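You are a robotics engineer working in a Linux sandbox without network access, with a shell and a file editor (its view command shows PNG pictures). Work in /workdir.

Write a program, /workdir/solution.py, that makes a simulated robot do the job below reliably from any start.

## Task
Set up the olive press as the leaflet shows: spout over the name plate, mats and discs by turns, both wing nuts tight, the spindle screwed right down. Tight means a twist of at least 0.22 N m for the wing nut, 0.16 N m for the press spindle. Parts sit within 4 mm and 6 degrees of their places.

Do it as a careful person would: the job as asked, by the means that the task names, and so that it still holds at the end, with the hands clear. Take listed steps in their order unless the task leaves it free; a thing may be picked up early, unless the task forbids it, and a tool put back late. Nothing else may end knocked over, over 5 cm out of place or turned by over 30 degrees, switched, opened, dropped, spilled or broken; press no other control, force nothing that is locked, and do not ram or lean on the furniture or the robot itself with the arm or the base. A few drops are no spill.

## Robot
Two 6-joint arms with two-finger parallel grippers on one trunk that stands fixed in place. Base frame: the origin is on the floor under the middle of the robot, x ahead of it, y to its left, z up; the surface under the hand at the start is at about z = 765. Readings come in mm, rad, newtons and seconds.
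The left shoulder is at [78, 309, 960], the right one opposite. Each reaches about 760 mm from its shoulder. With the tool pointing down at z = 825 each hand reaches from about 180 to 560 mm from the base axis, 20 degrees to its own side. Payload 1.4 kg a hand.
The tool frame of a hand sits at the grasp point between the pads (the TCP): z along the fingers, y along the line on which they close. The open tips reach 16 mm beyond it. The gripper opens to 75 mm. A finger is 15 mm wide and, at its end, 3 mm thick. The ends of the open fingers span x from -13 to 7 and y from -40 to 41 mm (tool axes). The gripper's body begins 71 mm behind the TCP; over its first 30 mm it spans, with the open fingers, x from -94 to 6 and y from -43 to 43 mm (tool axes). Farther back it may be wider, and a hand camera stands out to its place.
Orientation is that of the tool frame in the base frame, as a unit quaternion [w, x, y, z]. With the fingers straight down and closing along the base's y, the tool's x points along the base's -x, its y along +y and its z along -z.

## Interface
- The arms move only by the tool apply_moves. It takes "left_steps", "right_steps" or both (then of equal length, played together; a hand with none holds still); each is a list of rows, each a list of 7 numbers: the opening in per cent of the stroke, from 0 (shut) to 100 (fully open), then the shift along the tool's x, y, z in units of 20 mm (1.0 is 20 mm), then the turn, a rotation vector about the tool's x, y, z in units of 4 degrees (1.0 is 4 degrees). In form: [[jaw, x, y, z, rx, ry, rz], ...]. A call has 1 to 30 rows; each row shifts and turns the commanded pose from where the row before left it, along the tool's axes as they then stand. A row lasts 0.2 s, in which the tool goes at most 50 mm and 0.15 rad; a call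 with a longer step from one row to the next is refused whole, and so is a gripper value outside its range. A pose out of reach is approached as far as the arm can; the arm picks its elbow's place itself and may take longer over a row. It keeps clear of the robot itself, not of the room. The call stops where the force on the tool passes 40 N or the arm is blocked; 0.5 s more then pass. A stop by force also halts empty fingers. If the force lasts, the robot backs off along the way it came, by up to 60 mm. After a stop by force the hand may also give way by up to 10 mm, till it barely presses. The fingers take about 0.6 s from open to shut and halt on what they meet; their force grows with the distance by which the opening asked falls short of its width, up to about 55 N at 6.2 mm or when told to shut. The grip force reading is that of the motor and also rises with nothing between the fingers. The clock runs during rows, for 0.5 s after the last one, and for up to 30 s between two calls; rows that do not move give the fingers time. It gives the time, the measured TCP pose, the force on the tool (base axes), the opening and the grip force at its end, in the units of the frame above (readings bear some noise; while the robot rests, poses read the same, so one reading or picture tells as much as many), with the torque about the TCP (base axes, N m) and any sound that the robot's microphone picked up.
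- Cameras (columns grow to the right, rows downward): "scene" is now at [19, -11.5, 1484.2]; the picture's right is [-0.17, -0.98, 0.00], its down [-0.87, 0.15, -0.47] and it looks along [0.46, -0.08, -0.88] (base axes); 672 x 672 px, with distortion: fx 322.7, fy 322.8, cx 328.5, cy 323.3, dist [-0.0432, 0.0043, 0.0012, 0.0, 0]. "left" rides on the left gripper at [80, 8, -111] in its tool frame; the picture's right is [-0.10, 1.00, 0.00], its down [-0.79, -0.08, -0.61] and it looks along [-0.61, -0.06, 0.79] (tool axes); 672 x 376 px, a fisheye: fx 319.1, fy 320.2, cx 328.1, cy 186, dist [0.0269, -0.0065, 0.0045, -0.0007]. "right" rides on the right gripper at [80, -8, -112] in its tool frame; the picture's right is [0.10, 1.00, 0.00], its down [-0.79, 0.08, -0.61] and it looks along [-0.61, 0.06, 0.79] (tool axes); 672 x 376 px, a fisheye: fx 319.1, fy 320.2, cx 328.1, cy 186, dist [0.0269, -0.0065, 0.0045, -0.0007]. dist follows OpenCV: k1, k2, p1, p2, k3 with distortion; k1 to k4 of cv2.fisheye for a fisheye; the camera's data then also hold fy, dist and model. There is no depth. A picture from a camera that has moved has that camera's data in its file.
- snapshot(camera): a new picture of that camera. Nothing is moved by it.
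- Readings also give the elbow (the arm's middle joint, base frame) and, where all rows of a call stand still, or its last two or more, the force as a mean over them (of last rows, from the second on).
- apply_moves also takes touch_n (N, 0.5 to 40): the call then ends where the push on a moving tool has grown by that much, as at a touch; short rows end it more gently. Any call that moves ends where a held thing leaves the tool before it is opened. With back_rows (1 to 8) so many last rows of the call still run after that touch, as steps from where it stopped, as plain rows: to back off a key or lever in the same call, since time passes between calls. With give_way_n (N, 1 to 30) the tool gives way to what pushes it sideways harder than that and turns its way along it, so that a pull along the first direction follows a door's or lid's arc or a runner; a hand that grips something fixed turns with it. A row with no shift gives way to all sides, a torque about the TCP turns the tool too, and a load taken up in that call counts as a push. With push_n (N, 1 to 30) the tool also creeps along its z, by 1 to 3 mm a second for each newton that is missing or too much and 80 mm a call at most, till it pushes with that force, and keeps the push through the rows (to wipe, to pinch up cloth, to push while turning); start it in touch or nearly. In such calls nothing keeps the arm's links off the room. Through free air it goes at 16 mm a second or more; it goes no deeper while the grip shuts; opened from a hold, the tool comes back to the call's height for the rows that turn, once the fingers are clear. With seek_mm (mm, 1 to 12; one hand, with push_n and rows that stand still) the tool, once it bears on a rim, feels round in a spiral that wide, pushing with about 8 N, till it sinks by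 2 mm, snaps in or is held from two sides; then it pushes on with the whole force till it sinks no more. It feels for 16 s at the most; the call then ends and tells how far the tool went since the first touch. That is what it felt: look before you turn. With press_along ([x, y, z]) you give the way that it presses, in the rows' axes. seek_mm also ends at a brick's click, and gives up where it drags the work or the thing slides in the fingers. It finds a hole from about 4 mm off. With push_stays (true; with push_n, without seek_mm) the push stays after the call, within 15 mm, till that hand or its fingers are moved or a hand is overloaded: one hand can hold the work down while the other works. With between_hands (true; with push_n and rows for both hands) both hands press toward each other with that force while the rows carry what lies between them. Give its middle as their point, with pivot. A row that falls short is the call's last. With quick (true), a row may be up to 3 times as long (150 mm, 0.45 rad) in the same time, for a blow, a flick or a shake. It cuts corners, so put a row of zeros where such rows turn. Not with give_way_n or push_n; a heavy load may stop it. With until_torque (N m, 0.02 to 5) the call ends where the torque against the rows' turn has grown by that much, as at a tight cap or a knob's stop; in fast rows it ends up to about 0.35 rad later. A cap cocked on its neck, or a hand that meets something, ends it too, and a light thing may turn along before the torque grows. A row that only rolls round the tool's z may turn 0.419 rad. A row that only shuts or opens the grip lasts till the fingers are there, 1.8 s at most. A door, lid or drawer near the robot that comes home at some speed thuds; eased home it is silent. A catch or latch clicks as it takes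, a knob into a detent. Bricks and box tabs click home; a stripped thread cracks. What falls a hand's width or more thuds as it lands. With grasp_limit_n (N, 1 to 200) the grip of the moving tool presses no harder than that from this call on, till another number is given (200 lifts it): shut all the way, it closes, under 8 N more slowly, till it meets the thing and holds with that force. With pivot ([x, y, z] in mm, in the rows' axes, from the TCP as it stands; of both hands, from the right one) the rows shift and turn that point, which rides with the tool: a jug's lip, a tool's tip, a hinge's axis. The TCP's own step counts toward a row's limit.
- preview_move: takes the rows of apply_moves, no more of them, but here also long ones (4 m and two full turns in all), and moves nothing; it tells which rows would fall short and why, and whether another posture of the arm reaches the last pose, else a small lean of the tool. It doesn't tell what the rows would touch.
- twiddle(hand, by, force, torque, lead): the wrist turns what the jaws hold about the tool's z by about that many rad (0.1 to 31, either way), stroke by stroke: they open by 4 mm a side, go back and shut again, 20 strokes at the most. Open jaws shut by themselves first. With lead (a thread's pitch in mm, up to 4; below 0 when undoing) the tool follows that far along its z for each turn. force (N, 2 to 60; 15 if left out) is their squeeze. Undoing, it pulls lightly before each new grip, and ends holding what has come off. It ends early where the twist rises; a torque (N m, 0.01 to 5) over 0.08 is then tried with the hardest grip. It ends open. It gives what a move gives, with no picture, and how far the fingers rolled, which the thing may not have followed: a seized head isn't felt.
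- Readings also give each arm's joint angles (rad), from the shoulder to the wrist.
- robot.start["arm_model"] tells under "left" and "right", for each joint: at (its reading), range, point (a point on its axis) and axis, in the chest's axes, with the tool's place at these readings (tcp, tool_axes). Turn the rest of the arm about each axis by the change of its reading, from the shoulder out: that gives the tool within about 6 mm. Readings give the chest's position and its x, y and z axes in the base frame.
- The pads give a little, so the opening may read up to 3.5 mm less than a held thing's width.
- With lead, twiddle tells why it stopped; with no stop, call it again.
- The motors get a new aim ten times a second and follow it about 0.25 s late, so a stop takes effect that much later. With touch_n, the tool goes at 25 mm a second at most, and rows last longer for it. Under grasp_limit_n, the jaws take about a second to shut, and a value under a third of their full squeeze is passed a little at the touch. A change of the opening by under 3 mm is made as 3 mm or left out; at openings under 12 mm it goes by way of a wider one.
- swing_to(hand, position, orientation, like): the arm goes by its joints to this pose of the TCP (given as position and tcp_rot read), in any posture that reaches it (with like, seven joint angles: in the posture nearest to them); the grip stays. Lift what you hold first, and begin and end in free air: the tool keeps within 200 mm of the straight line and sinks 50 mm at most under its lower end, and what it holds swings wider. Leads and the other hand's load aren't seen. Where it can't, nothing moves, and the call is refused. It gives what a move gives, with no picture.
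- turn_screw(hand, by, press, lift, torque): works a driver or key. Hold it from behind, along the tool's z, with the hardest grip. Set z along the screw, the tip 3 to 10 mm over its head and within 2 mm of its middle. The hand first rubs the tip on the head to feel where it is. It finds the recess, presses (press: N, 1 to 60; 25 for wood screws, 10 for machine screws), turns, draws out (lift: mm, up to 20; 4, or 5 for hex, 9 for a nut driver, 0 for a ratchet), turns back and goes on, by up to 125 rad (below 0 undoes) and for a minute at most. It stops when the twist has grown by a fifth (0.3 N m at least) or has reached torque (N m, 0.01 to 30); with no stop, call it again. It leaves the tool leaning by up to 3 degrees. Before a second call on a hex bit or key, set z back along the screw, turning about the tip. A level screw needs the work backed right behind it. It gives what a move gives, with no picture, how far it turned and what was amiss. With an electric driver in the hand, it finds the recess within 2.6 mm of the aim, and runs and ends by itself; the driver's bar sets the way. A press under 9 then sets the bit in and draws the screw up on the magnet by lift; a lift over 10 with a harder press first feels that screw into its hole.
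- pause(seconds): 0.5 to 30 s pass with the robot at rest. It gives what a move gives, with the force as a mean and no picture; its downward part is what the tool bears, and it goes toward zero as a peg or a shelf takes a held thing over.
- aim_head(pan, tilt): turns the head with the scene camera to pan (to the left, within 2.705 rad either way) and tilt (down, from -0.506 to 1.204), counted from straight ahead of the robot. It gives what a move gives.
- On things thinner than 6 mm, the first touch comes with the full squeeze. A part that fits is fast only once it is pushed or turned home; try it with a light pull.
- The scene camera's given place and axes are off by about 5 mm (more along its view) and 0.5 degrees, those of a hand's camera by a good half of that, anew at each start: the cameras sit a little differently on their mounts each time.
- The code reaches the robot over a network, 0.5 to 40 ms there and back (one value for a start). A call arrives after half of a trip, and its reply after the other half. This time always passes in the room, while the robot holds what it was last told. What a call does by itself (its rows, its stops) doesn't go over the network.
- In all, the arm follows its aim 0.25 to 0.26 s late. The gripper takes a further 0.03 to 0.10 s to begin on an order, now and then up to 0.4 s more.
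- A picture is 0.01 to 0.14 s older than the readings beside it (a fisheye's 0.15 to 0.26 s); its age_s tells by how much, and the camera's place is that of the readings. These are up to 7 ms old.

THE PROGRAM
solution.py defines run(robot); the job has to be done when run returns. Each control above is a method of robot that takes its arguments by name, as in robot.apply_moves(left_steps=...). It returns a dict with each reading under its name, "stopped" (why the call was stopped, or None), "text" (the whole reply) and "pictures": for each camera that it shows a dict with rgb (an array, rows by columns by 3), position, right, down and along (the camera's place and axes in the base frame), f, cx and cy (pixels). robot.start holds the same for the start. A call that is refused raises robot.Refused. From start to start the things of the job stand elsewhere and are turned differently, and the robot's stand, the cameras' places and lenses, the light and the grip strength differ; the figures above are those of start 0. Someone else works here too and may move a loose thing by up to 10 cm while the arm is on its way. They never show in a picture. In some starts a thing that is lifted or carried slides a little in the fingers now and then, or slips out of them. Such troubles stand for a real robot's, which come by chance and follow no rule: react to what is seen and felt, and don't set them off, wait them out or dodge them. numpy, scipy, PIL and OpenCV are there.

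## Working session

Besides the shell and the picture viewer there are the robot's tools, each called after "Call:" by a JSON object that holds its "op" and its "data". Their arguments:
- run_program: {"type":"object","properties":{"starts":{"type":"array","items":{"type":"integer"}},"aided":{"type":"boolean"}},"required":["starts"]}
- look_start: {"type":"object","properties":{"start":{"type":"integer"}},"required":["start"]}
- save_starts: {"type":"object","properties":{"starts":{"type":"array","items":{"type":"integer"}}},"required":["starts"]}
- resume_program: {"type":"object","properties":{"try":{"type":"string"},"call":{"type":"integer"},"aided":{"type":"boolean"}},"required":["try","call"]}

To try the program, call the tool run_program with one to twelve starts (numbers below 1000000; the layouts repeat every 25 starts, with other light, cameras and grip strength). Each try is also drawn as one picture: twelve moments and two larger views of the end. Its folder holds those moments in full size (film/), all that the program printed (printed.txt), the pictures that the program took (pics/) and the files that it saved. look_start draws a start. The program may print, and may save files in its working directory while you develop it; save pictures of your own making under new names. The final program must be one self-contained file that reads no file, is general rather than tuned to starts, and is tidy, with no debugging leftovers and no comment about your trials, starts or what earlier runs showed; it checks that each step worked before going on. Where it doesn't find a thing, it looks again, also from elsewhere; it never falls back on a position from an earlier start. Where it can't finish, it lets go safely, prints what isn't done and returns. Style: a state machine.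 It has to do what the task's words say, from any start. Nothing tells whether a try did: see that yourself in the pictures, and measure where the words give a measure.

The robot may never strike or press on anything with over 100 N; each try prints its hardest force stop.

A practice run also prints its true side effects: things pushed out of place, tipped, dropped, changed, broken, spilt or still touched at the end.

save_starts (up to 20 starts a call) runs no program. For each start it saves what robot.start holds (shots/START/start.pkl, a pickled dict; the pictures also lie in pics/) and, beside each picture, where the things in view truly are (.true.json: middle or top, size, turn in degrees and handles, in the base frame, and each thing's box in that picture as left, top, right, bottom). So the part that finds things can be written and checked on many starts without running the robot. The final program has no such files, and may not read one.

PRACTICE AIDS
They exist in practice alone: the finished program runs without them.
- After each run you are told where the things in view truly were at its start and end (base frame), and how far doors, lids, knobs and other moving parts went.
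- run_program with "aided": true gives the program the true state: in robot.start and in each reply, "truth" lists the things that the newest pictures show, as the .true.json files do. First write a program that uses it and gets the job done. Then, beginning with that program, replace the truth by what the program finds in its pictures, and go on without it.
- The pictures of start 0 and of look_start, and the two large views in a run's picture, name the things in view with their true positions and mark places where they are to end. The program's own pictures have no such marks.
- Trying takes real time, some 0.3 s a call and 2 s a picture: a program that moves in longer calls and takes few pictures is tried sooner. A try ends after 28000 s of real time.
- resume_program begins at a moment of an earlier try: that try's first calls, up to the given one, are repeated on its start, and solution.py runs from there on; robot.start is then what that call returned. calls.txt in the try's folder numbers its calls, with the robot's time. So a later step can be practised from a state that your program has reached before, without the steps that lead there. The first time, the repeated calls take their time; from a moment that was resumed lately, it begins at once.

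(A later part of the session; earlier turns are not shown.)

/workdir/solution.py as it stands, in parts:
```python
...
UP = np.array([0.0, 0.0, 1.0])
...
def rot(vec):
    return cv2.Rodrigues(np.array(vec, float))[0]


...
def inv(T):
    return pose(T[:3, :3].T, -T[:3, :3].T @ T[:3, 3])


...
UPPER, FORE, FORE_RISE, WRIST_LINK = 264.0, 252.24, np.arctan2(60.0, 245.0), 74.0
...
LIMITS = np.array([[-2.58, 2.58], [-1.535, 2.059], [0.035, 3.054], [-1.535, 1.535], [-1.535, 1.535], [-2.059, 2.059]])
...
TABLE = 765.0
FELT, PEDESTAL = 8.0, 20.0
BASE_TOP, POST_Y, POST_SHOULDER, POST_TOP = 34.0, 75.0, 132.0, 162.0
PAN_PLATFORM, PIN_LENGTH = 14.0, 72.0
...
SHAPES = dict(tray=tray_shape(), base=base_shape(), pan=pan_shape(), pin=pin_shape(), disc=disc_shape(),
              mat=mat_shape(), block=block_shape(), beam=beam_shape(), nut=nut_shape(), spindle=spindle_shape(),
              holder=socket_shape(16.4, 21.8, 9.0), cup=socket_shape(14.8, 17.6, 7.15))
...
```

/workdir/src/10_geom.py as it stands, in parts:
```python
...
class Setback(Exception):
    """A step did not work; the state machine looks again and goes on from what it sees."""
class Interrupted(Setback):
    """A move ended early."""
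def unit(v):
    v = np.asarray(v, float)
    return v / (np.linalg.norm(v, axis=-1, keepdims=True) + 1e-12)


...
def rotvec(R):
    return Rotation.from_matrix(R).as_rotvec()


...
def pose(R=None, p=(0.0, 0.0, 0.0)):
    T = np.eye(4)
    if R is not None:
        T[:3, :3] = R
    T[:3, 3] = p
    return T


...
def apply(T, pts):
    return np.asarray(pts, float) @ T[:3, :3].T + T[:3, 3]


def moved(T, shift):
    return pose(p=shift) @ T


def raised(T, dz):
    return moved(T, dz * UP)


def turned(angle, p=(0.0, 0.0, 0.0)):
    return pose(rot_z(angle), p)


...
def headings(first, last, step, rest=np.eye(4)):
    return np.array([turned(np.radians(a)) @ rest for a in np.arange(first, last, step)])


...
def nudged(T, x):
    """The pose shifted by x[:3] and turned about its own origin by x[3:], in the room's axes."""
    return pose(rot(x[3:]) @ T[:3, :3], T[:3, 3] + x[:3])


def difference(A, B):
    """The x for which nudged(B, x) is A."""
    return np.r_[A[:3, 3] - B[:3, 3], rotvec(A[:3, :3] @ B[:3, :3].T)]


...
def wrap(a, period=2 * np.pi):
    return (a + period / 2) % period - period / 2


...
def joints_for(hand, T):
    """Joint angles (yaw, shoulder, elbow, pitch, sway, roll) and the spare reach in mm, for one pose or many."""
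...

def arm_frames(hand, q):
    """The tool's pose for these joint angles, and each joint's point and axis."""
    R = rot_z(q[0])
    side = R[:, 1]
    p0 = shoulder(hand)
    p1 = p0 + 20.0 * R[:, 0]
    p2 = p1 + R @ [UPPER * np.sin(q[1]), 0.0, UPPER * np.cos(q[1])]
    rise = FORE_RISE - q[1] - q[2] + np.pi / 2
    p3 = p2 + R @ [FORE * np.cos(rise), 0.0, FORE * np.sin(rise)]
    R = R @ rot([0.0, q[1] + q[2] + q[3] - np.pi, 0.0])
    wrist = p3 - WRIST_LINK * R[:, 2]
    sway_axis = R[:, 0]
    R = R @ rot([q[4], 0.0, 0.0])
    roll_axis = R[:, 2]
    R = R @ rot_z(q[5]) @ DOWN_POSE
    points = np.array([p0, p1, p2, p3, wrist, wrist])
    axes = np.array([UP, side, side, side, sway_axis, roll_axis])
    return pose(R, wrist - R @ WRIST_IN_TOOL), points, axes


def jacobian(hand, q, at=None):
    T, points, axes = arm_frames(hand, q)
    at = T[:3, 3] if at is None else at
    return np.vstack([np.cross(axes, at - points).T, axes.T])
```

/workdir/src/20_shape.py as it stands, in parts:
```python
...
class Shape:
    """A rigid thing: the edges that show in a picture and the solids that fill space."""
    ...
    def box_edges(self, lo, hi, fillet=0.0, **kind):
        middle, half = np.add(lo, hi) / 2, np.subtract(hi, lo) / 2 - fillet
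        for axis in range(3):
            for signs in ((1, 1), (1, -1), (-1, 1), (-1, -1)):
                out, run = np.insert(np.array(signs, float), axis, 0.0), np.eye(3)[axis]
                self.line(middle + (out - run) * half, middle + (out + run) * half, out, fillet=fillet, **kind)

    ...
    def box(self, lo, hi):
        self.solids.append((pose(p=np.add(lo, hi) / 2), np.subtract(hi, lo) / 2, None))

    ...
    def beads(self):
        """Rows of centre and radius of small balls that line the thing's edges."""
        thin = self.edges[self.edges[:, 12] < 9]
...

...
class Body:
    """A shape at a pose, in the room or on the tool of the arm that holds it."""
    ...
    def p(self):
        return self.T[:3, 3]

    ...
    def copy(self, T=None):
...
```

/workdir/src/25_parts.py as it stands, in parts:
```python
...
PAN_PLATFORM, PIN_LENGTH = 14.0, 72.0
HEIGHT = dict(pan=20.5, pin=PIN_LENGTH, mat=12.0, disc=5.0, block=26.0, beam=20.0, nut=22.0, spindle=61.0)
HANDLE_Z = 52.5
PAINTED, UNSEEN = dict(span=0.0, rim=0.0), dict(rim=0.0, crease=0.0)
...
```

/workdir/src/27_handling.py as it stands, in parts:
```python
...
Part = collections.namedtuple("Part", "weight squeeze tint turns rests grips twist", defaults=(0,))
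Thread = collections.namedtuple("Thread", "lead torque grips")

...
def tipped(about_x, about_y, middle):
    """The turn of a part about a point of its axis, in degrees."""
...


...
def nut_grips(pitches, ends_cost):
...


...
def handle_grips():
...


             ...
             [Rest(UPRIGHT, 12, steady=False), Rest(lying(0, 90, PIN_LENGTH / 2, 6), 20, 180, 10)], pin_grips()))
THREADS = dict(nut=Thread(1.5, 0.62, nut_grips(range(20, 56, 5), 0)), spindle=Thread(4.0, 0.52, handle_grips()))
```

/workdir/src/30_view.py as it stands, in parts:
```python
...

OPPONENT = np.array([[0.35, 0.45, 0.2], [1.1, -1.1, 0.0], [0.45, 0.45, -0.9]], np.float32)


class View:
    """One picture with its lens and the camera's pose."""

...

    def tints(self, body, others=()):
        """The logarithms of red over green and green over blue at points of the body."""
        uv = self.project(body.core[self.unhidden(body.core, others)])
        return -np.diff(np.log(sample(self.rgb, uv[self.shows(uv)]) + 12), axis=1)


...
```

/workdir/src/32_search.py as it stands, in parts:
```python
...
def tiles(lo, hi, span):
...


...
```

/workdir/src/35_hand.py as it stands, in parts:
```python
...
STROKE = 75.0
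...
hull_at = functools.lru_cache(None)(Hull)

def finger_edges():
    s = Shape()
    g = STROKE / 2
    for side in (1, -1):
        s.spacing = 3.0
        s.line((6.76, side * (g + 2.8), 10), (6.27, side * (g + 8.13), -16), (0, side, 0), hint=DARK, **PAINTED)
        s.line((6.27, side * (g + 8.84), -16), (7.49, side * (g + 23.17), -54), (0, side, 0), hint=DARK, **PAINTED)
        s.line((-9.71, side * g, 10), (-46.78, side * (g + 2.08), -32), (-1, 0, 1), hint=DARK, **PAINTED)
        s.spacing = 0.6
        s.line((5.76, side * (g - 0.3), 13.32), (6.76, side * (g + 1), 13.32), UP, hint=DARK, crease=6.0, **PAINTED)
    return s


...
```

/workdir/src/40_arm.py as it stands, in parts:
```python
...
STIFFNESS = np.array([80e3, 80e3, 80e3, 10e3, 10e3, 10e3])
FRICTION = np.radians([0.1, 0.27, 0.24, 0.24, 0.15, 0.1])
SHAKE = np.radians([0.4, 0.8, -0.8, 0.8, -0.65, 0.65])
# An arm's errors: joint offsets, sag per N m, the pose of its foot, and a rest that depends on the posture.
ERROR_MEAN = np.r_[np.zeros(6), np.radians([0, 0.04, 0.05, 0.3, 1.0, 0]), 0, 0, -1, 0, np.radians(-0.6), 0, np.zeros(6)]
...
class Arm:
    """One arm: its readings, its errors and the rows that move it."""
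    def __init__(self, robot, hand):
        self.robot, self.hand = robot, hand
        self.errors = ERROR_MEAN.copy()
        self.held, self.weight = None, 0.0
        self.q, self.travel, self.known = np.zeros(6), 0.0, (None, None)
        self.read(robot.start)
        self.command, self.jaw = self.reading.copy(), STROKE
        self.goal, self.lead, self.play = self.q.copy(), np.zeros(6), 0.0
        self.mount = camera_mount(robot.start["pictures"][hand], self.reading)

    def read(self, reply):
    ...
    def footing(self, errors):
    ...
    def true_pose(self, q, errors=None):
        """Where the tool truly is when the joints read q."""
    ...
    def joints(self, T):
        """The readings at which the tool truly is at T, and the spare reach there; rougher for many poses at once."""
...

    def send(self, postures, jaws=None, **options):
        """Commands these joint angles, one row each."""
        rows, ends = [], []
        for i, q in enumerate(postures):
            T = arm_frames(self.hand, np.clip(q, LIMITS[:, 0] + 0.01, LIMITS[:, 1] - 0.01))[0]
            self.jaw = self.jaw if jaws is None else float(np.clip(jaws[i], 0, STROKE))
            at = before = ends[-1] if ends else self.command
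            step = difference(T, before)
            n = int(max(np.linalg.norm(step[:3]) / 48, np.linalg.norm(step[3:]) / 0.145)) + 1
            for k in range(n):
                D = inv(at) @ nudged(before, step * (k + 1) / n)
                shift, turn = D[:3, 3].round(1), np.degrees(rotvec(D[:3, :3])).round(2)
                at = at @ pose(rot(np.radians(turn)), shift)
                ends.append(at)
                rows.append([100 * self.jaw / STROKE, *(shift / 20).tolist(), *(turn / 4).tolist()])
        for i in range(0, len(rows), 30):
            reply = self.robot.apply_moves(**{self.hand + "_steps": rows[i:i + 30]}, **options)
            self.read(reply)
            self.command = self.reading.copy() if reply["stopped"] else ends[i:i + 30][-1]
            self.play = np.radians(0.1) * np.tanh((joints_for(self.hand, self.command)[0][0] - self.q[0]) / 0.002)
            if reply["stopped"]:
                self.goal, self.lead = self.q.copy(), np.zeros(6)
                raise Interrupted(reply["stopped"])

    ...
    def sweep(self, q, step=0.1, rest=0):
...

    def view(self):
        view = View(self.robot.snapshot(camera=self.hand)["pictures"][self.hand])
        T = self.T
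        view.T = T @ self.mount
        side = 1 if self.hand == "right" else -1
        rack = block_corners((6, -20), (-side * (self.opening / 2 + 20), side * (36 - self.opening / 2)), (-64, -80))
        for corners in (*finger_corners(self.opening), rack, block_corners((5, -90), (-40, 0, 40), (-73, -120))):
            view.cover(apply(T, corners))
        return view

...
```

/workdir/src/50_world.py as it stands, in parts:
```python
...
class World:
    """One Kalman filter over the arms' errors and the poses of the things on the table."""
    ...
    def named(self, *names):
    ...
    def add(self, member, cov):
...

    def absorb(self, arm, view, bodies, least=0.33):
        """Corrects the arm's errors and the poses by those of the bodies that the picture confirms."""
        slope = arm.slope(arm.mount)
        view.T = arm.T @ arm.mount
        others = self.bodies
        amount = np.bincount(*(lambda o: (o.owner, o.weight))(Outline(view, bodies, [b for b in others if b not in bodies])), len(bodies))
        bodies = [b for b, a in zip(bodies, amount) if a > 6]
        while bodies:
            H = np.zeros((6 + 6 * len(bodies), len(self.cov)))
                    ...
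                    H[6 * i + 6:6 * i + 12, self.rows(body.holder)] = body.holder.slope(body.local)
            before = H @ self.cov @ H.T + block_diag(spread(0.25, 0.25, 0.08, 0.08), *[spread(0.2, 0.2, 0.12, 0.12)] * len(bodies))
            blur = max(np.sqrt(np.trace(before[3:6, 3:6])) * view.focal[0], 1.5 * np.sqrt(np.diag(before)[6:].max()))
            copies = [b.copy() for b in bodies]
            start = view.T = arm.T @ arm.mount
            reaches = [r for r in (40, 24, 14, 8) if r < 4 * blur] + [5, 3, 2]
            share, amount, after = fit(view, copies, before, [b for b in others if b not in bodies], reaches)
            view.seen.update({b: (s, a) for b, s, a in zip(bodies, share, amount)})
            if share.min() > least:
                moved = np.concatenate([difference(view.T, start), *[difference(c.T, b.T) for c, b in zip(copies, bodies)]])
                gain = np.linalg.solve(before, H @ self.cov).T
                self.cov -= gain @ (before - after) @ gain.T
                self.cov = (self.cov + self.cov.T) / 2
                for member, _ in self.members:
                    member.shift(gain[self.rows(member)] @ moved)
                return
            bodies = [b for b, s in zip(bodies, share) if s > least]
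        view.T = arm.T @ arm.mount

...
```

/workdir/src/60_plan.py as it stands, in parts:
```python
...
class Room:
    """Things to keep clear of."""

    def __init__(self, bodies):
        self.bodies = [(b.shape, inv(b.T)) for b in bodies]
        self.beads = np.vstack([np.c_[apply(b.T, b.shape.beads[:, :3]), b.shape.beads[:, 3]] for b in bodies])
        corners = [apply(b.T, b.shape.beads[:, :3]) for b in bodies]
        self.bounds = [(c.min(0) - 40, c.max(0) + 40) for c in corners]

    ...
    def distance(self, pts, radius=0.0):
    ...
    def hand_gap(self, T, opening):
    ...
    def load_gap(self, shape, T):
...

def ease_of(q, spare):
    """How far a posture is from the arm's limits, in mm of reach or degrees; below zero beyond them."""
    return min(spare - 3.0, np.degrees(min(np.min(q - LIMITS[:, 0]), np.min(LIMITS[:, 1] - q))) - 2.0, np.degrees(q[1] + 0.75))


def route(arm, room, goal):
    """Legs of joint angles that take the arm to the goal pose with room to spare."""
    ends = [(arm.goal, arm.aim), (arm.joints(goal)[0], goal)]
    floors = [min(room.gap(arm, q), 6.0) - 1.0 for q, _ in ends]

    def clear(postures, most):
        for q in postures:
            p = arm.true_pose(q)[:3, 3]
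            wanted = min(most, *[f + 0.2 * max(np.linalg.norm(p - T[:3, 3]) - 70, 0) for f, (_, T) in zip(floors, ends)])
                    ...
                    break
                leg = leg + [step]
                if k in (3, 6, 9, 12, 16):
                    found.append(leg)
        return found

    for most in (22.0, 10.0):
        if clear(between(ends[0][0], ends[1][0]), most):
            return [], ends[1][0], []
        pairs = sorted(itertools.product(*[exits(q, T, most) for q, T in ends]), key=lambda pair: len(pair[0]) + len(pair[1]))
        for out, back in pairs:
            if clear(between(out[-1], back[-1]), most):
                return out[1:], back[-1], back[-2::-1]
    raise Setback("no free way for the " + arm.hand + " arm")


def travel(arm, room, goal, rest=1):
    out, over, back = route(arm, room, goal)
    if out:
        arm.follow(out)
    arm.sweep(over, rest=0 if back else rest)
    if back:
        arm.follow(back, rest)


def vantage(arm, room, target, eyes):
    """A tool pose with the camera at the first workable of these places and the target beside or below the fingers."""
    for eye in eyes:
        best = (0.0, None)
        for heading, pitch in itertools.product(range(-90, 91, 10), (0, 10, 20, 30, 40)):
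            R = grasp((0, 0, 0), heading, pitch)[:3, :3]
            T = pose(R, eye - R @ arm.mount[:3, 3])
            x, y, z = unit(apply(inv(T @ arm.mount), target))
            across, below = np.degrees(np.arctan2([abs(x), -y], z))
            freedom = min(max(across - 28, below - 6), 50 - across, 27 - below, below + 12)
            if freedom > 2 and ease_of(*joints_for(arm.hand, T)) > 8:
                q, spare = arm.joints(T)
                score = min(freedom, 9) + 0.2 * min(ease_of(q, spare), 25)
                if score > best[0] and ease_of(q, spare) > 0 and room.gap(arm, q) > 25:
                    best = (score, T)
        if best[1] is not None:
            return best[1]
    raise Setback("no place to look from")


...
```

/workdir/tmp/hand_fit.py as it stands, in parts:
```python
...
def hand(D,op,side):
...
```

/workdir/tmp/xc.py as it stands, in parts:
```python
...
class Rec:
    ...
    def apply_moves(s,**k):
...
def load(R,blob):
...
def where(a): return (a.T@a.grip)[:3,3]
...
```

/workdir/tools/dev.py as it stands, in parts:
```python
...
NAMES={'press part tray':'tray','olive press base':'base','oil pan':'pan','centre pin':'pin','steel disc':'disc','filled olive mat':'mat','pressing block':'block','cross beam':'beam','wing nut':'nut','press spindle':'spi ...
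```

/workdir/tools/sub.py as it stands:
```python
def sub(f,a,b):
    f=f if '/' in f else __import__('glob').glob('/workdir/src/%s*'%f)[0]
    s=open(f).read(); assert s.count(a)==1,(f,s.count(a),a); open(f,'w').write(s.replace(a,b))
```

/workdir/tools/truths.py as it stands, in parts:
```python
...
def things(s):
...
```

```bash
cd /workdir && python - <<'E'
exec(open('tools/sub.py').read())
s=open('src/40_arm.py').read()
a=s.index('    def send(self'); b=s.index('    def view(self)')
s=s[:a]+'''    def send(self, postures, **options):
        """Commands these joint angles, one row each."""
        rows, ends = [], []
        for q in postures:
            T = arm_frames(self.hand, np.clip(q, LIMITS[:, 0] + 0.01, LIMITS[:, 1] - 0.01))[0]
            at = before = ends[-1] if ends else self.command
            step = difference(T, before)
            n = int(max(np.linalg.norm(step[:3]) / 48, np.linalg.norm(step[3:]) / 0.145)) + 1
            for k in range(n):
                D = inv(at) @ nudged(before, step * (k + 1) / n)
                shift, turn = D[:3, 3].round(1), np.degrees(rotvec(D[:3, :3])).round(2)
                at = at @ pose(rot(np.radians(turn)), shift)
                ends.append(at)
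                rows.append([100 * self.jaw / STROKE, *(shift / 20).tolist(), *(turn / 4).tolist()])
        for i in range(0, len(rows), 30):
            reply = self.robot.apply_moves(**{self.hand + "_steps": rows[i:i + 30]}, **options)
            self.read(reply)
            self.command = self.reading.copy() if reply["stopped"] else ends[i:i + 30][-1]
            self.play = np.radians(0.1) * np.tanh((joints_for(self.hand, self.command)[0][0] - self.q[0]) / 0.002)
            if reply["stopped"]:
                self.relax()
                raise Interrupted(reply["stopped"])

    def relax(self):
        """Takes the place where the arm has got to as its goal."""
        self.goal, self.lead, self.trim = self.q.copy(), np.zeros(6), np.zeros(6)

    def follow(self, postures, shake=0.0, press=0.0, **options):
        """Takes the joints through these angles, leading each by its friction; a dying tremor frees them from it at the end."""
        commands = []
        for q in postures:
            self.lead, self.goal = np.clip(self.lead + (q - self.goal), -FRICTION, FRICTION), q
            lifting = jacobian(self.hand, q, apply(arm_frames(self.hand, q)[0], self.grip[:3, 3]))[2]
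            middle = q + self.trim + lifting * (self.weight - press) / STIFFNESS
            commands.append(middle + self.lead)
        if shake:
            self.lead = np.zeros(6)
            commands += [middle + a * SHAKE for a in TREMOR if abs(a) <= shake]
        self.send(commands, **options)

    @property
    def aim(self):
        return self.true_pose(self.goal)

    def trace(self, poses, **how):
        postures = [self.joints(T) for T in poses]
        if min(ease_of(*posture) for posture in postures) < -2.5:
            raise Setback("a pose is out of the %s arm's reach" % self.hand)
        self.follow([q for q, _ in postures], **how)

    def line(self, T, step=10.0, **how):
        start = self.aim
        x = difference(T, start)
        n = int(max(np.linalg.norm(x[:3]), 100 * np.linalg.norm(x[3:])) / step) + 1
        self.trace([nudged(start, x * k / n) for k in range(1, n + 1)], **how)

    def miss(self, T):
        """By how much the tool, or the foot of what it holds, stands off its place for the tool pose T."""
        return ((self.T - T) @ self.grip)[:3, 3]

    def settle(self, T, within=0.6, tries=4):
        """Brings the tool to T, trimming the command by what is missing."""
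        for _ in range(tries):
            self.line(T, 6.0, shake=1.0)
            if np.linalg.norm(self.miss(T) * [1, 1, 0.4]) < within:
                return
            self.trim += 0.6 * (self.goal - self.q)

    def set_jaws(self, opening, **options):
        if opening != self.jaw or options:
            self.jaw = float(opening)
            self.send([joints_for(self.hand, self.command)[0]], **options)

'''+s[b:]
open('src/40_arm.py','w').write(s)
sub('40','''        self.command, self.jaw = self.reading.copy(), STROKE
        self.goal, self.lead, self.play = self.q.copy(), np.zeros(6), 0.0
''','''        self.command, self.jaw, self.play = self.reading.copy(), STROKE, 0.0
        self.relax()
''')
sub('40','''# An arm's errors''','''TREMOR = (1, -0.85, 0.72, -0.6, 0.5, -0.4, 0.3, -0.2, 0)
# An arm's errors''')
sub('10','''def arm_frames(hand, q):''','''def ease_of(q, spare):
    """How far postures are from the arm's limits, in mm of reach or degrees; below zero too near them."""
    margin = np.degrees(np.minimum(q - LIMITS[:, 0], LIMITS[:, 1] - q).min(-1)) - 3.0
    return np.minimum(np.minimum(spare - 4.0, margin), np.degrees(q[..., 1] + 0.75))


def arm_frames(hand, q):''')
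sub('10','''def jacobian(hand, q, at=None):
    T, points, axes = arm_frames(hand, q)
    at = T[:3, 3] if at is None else at
''','''def jacobian(hand, q, at):
    _, points, axes = arm_frames(hand, q)
''')
sub('35','''def finger_edges():''','''def bulk(*boxes):
    s = Shape(20.0)
    for lo, hi in boxes:
        s.box(lo, hi)
        s.box_edges(lo, hi)
    return s


HAND_BULK = bulk(((-34, -47, -30), (8, 47, 14)), ((-94, -62, -90), (8, 62, -30)), ((-75, -32, -240), (106, 32, -90)))
FOREARM_BULK = bulk(((-45, -45, -40), (45, 45, FORE + 40)))


def finger_edges():''')
sub('40','''    def view(self):''','''    def bulk(self):
        """The hand and the forearm as things that the other arm keeps clear of."""
        _, points, axes = arm_frames(self.hand, self.q)
        along = unit(points[3] - points[2])
        forearm = pose(np.column_stack([np.cross(axes[2], along), axes[2], along]), points[2])
        return [Body("hand", HAND_BULK, self.T), Body("forearm", FOREARM_BULK, self.footing(self.errors) @ forearm)]

    def view(self):''')
s=open('src/60_plan.py').read()
a=s.index('def ease_of'); b=s.index('def route'); s=s[:a]+s[b:]
a=s.index('def travel'); b=s.index('def vantage')
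s=s[:a]+'''def sweep(a, b):
    """Joint angles from a to b, slow at both ends."""
    s = np.linspace(0, 1, int(np.abs(b - a).max() * 13) + 3)[1:]
    return list(a + (s - 0.1 * np.sin(2 * np.pi * s))[:, None] * (b - a))


def travel(arm, room, goal):
    out, over, back = route(arm, room, goal)
    postures = out[1:] + sweep(out[-1], over) + back
    arm.trim = np.zeros(6)
    arm.follow(postures + postures[-1:])


'''+s[b:]
s=s.replace("return [], ends[1][0], []","return [arm.goal], ends[1][0], []").replace("return out[1:], back[-1]","return out, back[-1]")
open('src/60_plan.py','w').write(s)
sub('30','''    def tints(self''','''    def confirms(self, body):
        return self.seen.get(body, (0, 0))[0] > CONFIRMED

    def refutes(self, body, least):
        share, amount = self.seen.get(body, (0, 0))
        return share < 0.22 and amount > least

    def tints(self''')
sub('30','''np.float32)


class View''','''np.float32)
CONFIRMED = 0.33


class View''')
sub('50','bodies, least=0.33):','bodies):')
sub('50','share.min() > least','share.min() > CONFIRMED')
sub('50','if s > least]','if s > CONFIRMED]')
sub('27','''Thread = collections.namedtuple("Thread", "lead torque grips")''','''Thread = collections.namedtuple("Thread", "lead length torque grips")
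Step = collections.namedtuple("Step", "name y z onto mouth drop", defaults=(0.0,))''')
sub('27','''THREADS = dict(nut=Thread(1.5, 0.62, nut_grips(range(20, 56, 5), 0)), spindle=Thread(4.0, 0.52, handle_grips()))
''','''THREADS = dict(nut=Thread(1.5, 9.0, 0.62, nut_grips(range(20, 56, 5), 0)), spindle=Thread(4.0, 25.0, 0.52, handle_grips()))

# The leaflet's order: each part's seat over the base, the thing that it goes onto, the height of that one's mouth,
# and how far over its seat the part is let go.
STEPS = (Step("pan", 0, 32.4, "base", 38), Step("pin", 0, 35.9, "pan", PAN_PLATFORM),
         Step("mat", 0, 46.4, "pin", PIN_LENGTH, 2), Step("disc", 0, 59.4, "pin", PIN_LENGTH, 6),
         Step("mat", 0, 64.4, "pin", PIN_LENGTH, 2), Step("disc", 0, 77.4, "pin", PIN_LENGTH, 6),
         Step("mat", 0, 82.4, "pin", PIN_LENGTH, 2), Step("block", 0, 95.4, "pin", PIN_LENGTH),
         Step("beam", 0, POST_SHOULDER, "base", POST_TOP), Step("nut", POST_Y, 161, "base", POST_TOP),
         Step("nut", -POST_Y, 161, "base", POST_TOP), Step("spindle", 0, 146.5, "beam", 20))
''')
sub('25','''HEIGHT = dict(pan=20.5, pin=PIN_LENGTH, mat=12.0, disc=5.0, block=26.0, beam=20.0, nut=22.0, spindle=61.0)
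''','')
E
echo 'HEIGHT = dict(pan=20.5, pin=72, mat=12.0, disc=5.0, block=26.0, beam=20.0, nut=22.0, spindle=61.0)' >> tools/dev.py
cat > src/65_moves.py <<'E'


# ------------------------------------------------------------------ choosing arms and grips

Hold = collections.namedtuple("Hold", "arm grip turn opening way")
STAND_OFF, HOVER, FIRST_TURN = 40.0, 12.0, 60


def effort(arm, tools):
    ease = ease_of(*arm.joints(tools))
    return np.where(ease > 1, np.maximum(22 - ease, 0) ** 2 / 50, np.inf)


def tightness(gap):
    return np.where(gap > 0.2, 0.5 * np.maximum(4 - gap, 0) ** 2, np.inf)


class Berth:
    """A pose in which a part lies or is to lie, and the cost there of each arm, grip and equal turn of the part."""

    def __init__(self, arms, room, body, grips, turns, rises, swing=0):
        self.arms, self.room, self.body, self.grips, self.turns, self.rises = arms, room, body, grips, turns, rises
        held = turns @ np.array([grip.T for grip in grips])[:, None]
        self.tools = raised(body.T @ held, rises[0])
        self.stations = [raised(body.T @ held, dz) for dz in np.linspace(*rises, 4)[1:]]
        self.stations += [body.T @ turn @ held for turn in headings(-swing, 0, 20)]
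        lowest = self.tools[..., 2, 3] + np.array([(T[:, 2, :3] @ hull_at(round(grip.width) + 8).corners.T).min(1)
                                                   for T, grip in zip(self.tools, grips)])
        self.floor = tightness(lowest - TABLE)
        common = np.array([grip.cost for grip in grips])[:, None] + 12 * self.tools[..., 2, 1] ** 2 + self.floor
        self.cost = np.array([effort(arm, np.array([self.tools, *self.stations[2:]])).max(0) + common for arm in arms])
        self.holds = {}

    def check(self, index):
        """Adds to one cost what nearness to other things costs; tells whether that was known already."""
        if index in self.holds:
            return True
        arm, grip, turn, T = self.arms[index[0]], self.grips[index[1]], self.turns[index[2]], self.tools[index[1:]]
        carried = min(self.room.hand_gap(station[index[1:]], grip.width) for station in [self.tools, *self.stations])
        part = Room([self.body.copy(T @ inv(grip.T))])
        best = (np.inf, None)
        ways = (unit(UP - T[2, 1] * T[:3, 1]), 0.0), (-T[:3, 2], 0.5)
        for (way, detour), (spare, risk) in itertools.product(ways, ((16, 0.0), (8, 1.0))):
            opening, backs = min(grip.width + spare, STROKE), [moved(T, way * d) for d in (0, 8, 20, STAND_OFF)]
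            if tightness(carried) + detour + risk < best[0] and effort(arm, backs[-1]) < np.inf:
                cost = tightness(min(carried, *[self.room.hand_gap(back, opening) for back in backs])) + detour + risk
                if cost < best[0] and min(part.hand_gap(back, opening) for back in backs) > 0.2:
                    best = (cost, Hold(arm, grip, turn, opening, way))
        self.cost[index] += best[0] - self.floor[index[1:]] - 1.0
        self.holds[index] = best[1]
        return False


def cheapest_chain(berths, legs):
    """The cost and the legs of the best way to take a part from the first berth to the second, by way of others."""
    table = np.array([berth.cost.min(2).ravel() for berth in berths])
    while True:
        reached, came = np.r_[0.0, np.full(len(berths) - 1, np.inf)], {}
        for _ in range(legs):
            lifted = reached[:, None] + table
            total = lifted.min(0) + table + 12.0
            for i in np.flatnonzero(total.min(1) < reached - 1e-6):
                k = total[i].argmin()
                reached[i], came[i] = total[i, k], (lifted[:, k].argmin(), k)
        chain, known, i = [], True, 1
        while i in came:
            source, k = came[i]
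            leg = []
            for j in (source, i):
                a, g = divmod(k, len(berths[j].grips))
                index = (a, g, berths[j].cost[a, g].argmin())
                known &= berths[j].check(index)
                table[j, k] = berths[j].cost[a, g].min()
                leg.append((berths[j], berths[j].holds[index]))
            chain, i = [leg] + chain, source
        if known:
            return reached[1], chain


def free_spots(world, room):
    """Places between the trays and on them that lie farthest from everything."""
    rims = np.vstack([apply(b.T, b.shape.beads[:, :3])[:, :2] for b in world.named("tray", "base")])
    spots = np.array(tiles(rims.min(0), rims.max(0), 15))
    spots = spots[Delaunay(rims).find_simplex(spots[:, None, :2] + [(-40, 0), (40, 0), (0, -40), (0, 40)]).min(1) >= 0]
    clearance = np.array([np.linalg.norm(room.beads[:, :2] - spot[:2], axis=1).min() for spot in spots])
    for _ in range(3):
        spot = spots[clearance.argmax()]
        clearance[np.linalg.norm(spots - spot, axis=1) < 50] = 0
        yield spot + FELT * UP * (room.distance(spot[None] + 4 * UP) < 0)


def lift_height(room, body):
    return next((dz for dz in range(25, 110, 5) if room.load_gap(body.shape, raised(body.T, dz)) > 10), 110)


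def plan_move(world, body, seat=None, rises=None, swing=0):
    """The cost of bringing a part to its seat, or without one to any free spot, and the first leg of the way."""
    part, arms = PARTS[body.name], world.arms
    room = Room([b for b in world.bodies if b is not body])
    grips = part.grips + ([Grip(inv(body.local), body.holder.opening + 1)] if body.holder else [])
    start = Berth(arms, room, body, grips, part.turns, (0, lift_height(room, body)))
    if body.holder:
        index = (arms.index(body.holder), len(grips) - 1, 0)
        start.cost[:] = np.inf
        start.cost[index], start.holds[index] = 0.0, None
    goal = Berth(arms, room, body.copy(seat), grips, part.turns, rises, swing)
    cost, chain = cheapest_chain([start, goal], 1)
    if cost > 40:
        stays = [body.copy(moved(T, spot)) for spot in free_spots(world, room) for rest in part.rests if rest.steady
                 for T in headings(0, rest.period, 20, rest.T)]
        relays = [Berth(arms, room, stay, grips, part.turns, (0, 30)) for stay in stays
                  if room.load_gap(stay.shape, raised(stay.T, 6)) > 4]
        cost, chain = cheapest_chain([start, goal, *relays], 3)
    return cost, chain
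E
cat > tmp/pl.py <<'E'
exec(open('/workdir/tools/dev.py').read())
sys.path.insert(0,'tools'); from truths import things
class FR: pass
def build(s):
    r=FR(); r.start=pickle.load(open(f'shots/{s}/start.pkl','rb')); W=World([Arm(r,h) for h in('right','left')])
    for t in things(s):
        k=NAMES.get(t['name']); c=np.array(t['centre'],float)
        if not k or k=='leaflet': continue
        yaw=np.radians(t['yaw']+(90 if k in('base','pan','beam') else 0)); T=turned(yaw,[*c[:2],t['foot_top_z'][0]]); sh=SHAPES[k]
        if k=='pan': T=T@pose(p=(15,0,0))
        if k=='tray': sh=TRAYS[int(c[1]<-60)]; T=turned(yaw,[*c[:2],TABLE])
        if k=='beam' and t['tilt']>8: T=turned(wrap(yaw,np.pi),c)@tipped(0,t['tilt']*(1 if t['tilt']>50 else -1),0)@pose(p=(0,0,-10))
        elif k=='beam': T[2,3]=c[2]-10
        if k=='spindle' and t['tilt']>8: T=turned(yaw,[*c[:2],t['foot_top_z'][0]+12.3])@tipped(t['tilt']*SG,0,0)@pose(p=(0,0,-30))
        W.add(Body(k,sh,T),np.eye(6))
    B=W.named('base')[0]; W.add(Body('leaflet',SHAPES['leaflet'],turned(0,[B.p[0]+110,B.p[1]+40,TABLE])),np.eye(6)); return W,B
SG=1
def desc(b,h):
    T=b.body.T@h.turn@h.grip.T; z=T[:3,2]; return '%s w%d p%d h%d'%(h.arm.hand[0],h.grip.width,np.degrees(np.arccos(-z[2])),np.degrees(np.arctan2(z[1],z[0])))
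if __name__=='__main__':
  for s in map(int,sys.argv[1].split(',')):
    W,B=build(s); fitted=[]; out='%d'%s
    for st in STEPS:
        seat=B.T@pose(p=(0,st.y,st.z)); on=[b for b in [B]+fitted if b.name==st.onto][0]; rise=on.p[2]+st.mouth-seat[2,3]+HOVER; t0=time.time()
        C=[b for b in W.named(st.name) if b not in fitted]
        if not C: out+=' |%s missing'%st.name; C=[Body(st.name,SHAPES[st.name],seat)]; W.add(C[0],np.eye(6)); b=C[0]
        elif len(sys.argv)>2 and st.name not in sys.argv[2].split(','): b=C[0]
        else:
            (c,ch),b=min(((plan_move(W,b,seat,(st.drop,rise),FIRST_TURN*(st.name in THREADS)),b) for b in C),key=lambda x:x[0][0])
            out+=' |%s %.0f %s t%.0f'%(st.name,c,' ; '.join(desc(*l[0])+'>'+desc(*l[1]).split(' ',2)[2] for l in ch),time.time()-t0)
        b.T=raised(seat,-THREADS[st.name].length) if st.name in THREADS else seat; fitted.append(b)
    print(out,flush=True)
E
python -c "
import sys; sys.path.insert(0,'tools'); from truths import things
print([(t['centre'],t['yaw']) for t in things(10) if 'tray' in t['name'] or 'leaf' in t['name']])"; OMP_NUM_THREADS=1 python tmp/pl.py 10,5
```

```text
[([430.0, -308.0, 780.0], -91.0), ([427.0, 193.0, 778.0], -94.0)]
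10 |pan 14 l w58 p29 h6>p29 h-59 t0 |pin 12 r w12 p19 h5>p19 h0 t0 |mat 13 r w59 p20 h-71>p19 h0 t0 |disc 16 l w59 p35 h-94>p35 h-10 t0 |mat 13 r w59 p25 h36>p25 h0 t0 |disc 14 l w59 p35 h-94>p35 h-59 t0 |mat 15 l w59 p35 h-84>p35 h-59 t0 |block 12 r w55 p20 h-91>p19 h10 t0 |beam 12 r w32 p50 h-81>p50 h90 t0 |nut 31 r w41 p50 h69>p50 h90 t0 |nut 14 r w19 p30 h-103>p29 h22 t0 |spindle 22 r w10 p31 h-10>p31 h70 t0
5 |pan 14 l w58 p29 h10>p29 h-59 t0 |pin 12 r w12 p30 h40>p29 h19 t0 |mat 15 r w59 p35 h-61>p35 h0 t0 |disc 14 l w59 p35 h-80>p35 h0 t0 |mat 15 l w59 p35 h-90>p35 h0 t0 |disc 14 l w59 p35 h-80>p35 h-59 t0 |mat 15 l w59 p35 h-70>p35 h-59 t0 |block 14 r w55 p30 h-71>p29 h29 t0 |beam 20 r w32 p29 h-88>p29 h89 t0 |nut 24 r w19 p0 h0>p0 h0 ; l w19 p40 h22>p40 h22 t0 |nut 16 r w19 p45 h-65>p45 h22 t0 |spindle 28 r w10 p45 h-5>p45 h75 t0
```

```bash
cd /workdir && export OMP_NUM_THREADS=1; sed -i "s/^SG=1/SG=int(os.environ.get('SG',1))/; s/ t%.0f'%(st.name,c,\(.*\),time.time()-t0)/%s'%(st.name,c,\1,' T%d'%(time.time()-t0)*(time.time()-t0>3))/" tmp/pl.py; python tmp/pl.py 0,1,3,4,6,9,11,12,13,14,16,17,19,20,21,22,23 beam,nut,spindle,block > tmp/o0 & SG=-1 python tmp/pl.py 0,4,6,14,17,20,21,22 spindle > tmp/o1;  python tmp/pl.py 16,19,21 pan >> tmp/o1; wait; cat tmp/o0 tmp/o1 | sed 's/|block \([0-9inf]*\)[^|]*/|bl \1 /'
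```

```text
0 |bl 12 |beam 12 l w32 p50 h-91>p50 h-90 |nut 31 r w41 p50 h69>p50 h90 |nut 13 r w19 p29 h10>p29 h22 |spindle inf 
1 |bl 13 |beam 12 l w32 p50 h-91>p50 h-90 |nut 32 r w41 p50 h-37>p50 h90 |nut 13 r w19 p29 h-47>p29 h22 |spindle 22 r w10 p31 h-10>p31 h70
3 |bl 12 |beam 29 r w20 p10 h-91>p90 h-10 |nut 32 r w41 p50 h-22>p50 h90 |nut 13 r w19 p30 h-58>p29 h22 |spindle 22 r w10 p31 h-10>p31 h70
4 |bl 12 |beam 12 l w32 p50 h-91>p50 h-90 |nut 31 r w41 p50 h53>p50 h90 |nut 14 r w19 p30 h-80>p29 h22 |spindle 41 r w15 p20 h85>p21 h130 ; r w15 p21 h130>p70 h90
6 |bl 13 |beam 12 l w32 p50 h-91>p50 h-90 |nut 32 r w41 p50 h-60>p50 h90 |nut 34 r w41 p40 h-104>p40 h90 |spindle inf 
9 |bl 13 |beam 11 r w32 p40 h-91>p40 h89 |nut 31 r w41 p50 h-44>p50 h89 |nut 13 r w19 p29 h57>p29 h21 |spindle 23 r w10 p31 h-10>p31 h69
11 |bl 13 |beam 11 r w32 p50 h-81>p50 h90 |nut 34 r w41 p45 h-94>p45 h90 |nut 13 r w19 p29 h15>p29 h22 |spindle 22 r w10 p31 h-10>p31 h70
12 |bl 12 |beam 32 r w32 p29 h2>p0 h0 ; r w32 p50 h-30>p50 h90 |nut 24 r w19 p0 h0>p0 h0 ; l w19 p40 h-22>p40 h-22 |nut 13 r w19 p29 h32>p29 h22 |spindle 22 r w10 p31 h-10>p31 h70
13 |bl 12 |beam 12 r w32 p50 h-87>p50 h90 |nut 31 r w41 p50 h53>p50 h90 |nut 13 r w19 p29 h-13>p29 h22 |spindle 20 r w10 p33 h49>p33 h24
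14 |bl 13 |beam 12 l w32 p50 h-91>p50 h-90 |nut 31 r w41 p50 h60>p50 h90 |nut 15 r w19 p29 h-63>p29 h22 |spindle 40 r w15 p21 h36>p21 h130 ; r w15 p21 h130>p70 h90
16 |bl 14 |beam 23 l w32 p50 h-105>p50 h-89 |nut 25 r w19 p0 h0>p0 h0 ; l w19 p45 h22>p45 h23 |nut 15 r w19 p45 h31>p45 h23 |spindle 29 r w10 p48 h-18>p48 h63
17 |bl 13 |beam 12 l w32 p50 h-91>p50 h-90 |nut 31 r w41 p50 h-83>p50 h90 |nut 13 r w19 p30 h-62>p29 h22 |spindle inf 
19 |bl 12 |beam 11 r w32 p50 h79>p50 h90 |nut 32 r w41 p50 h-1>p50 h90 |nut 13 r w19 p29 h40>p29 h22 |spindle 22 r w10 p31 h-10>p31 h70
20 |bl 12 |beam 17 l w32 p51 h-83>p50 h-90 |nut 26 r w19 p5 h31>p4 h-22 ; l w19 p40 h-22>p40 h-22 |nut 13 r w19 p29 h-32>p29 h22 |spindle 39 r w15 p12 h35>p10 h130 ; r w15 p21 h130>p70 h90
21 |bl 12 |beam 12 r w32 p40 h64>p40 h90 |nut 31 r w41 p50 h-61>p50 h90 |nut 13 r w19 p29 h65>p29 h22 |spindle inf 
22 |bl 12 |beam 12 l w32 p50 h-91>p50 h-90 |nut 31 r w41 p50 h40>p50 h90 |nut 13 r w19 p29 h23>p29 h22 |spindle 38 r w15 p22 h10>p21 h130 ; r w15 p21 h130>p70 h90
23 |bl 13 |beam 12 r w32 p50 h-83>p50 h90 |nut 32 r w41 p50 h10>p50 h90 |nut 13 r w19 p30 h-53>p29 h22 |spindle 22 r w10 p31 h-10>p31 h70
0 |spindle inf 
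4 |spindle 39 r w15 p10 h84>p8 h-50 ; r w15 p21 h130>p70 h90
6 |spindle inf 
14 |spindle 35 r w15 p18 h36>p18 h-30 ; r w15 p21 h150>p70 h90
17 |spindle inf 
20 |spindle 39 r w15 p17 h34>p18 h-30 ; r w15 p21 h150>p70 h90
21 |spindle 40 r w15 p17 h25>p18 h-30 ; r w15 p21 h150>p70 h90
22 |spindle 34 r w15 p17 h9>p18 h-30 ; r w15 p21 h150>p70 h90
16 |pan 16 l w58 p35 h-22>p35 h-13
19 |pan 14 l w58 p29 h-57>p29 h-59
21 |pan 15 l w58 p29 h-83>p29 h-14
```

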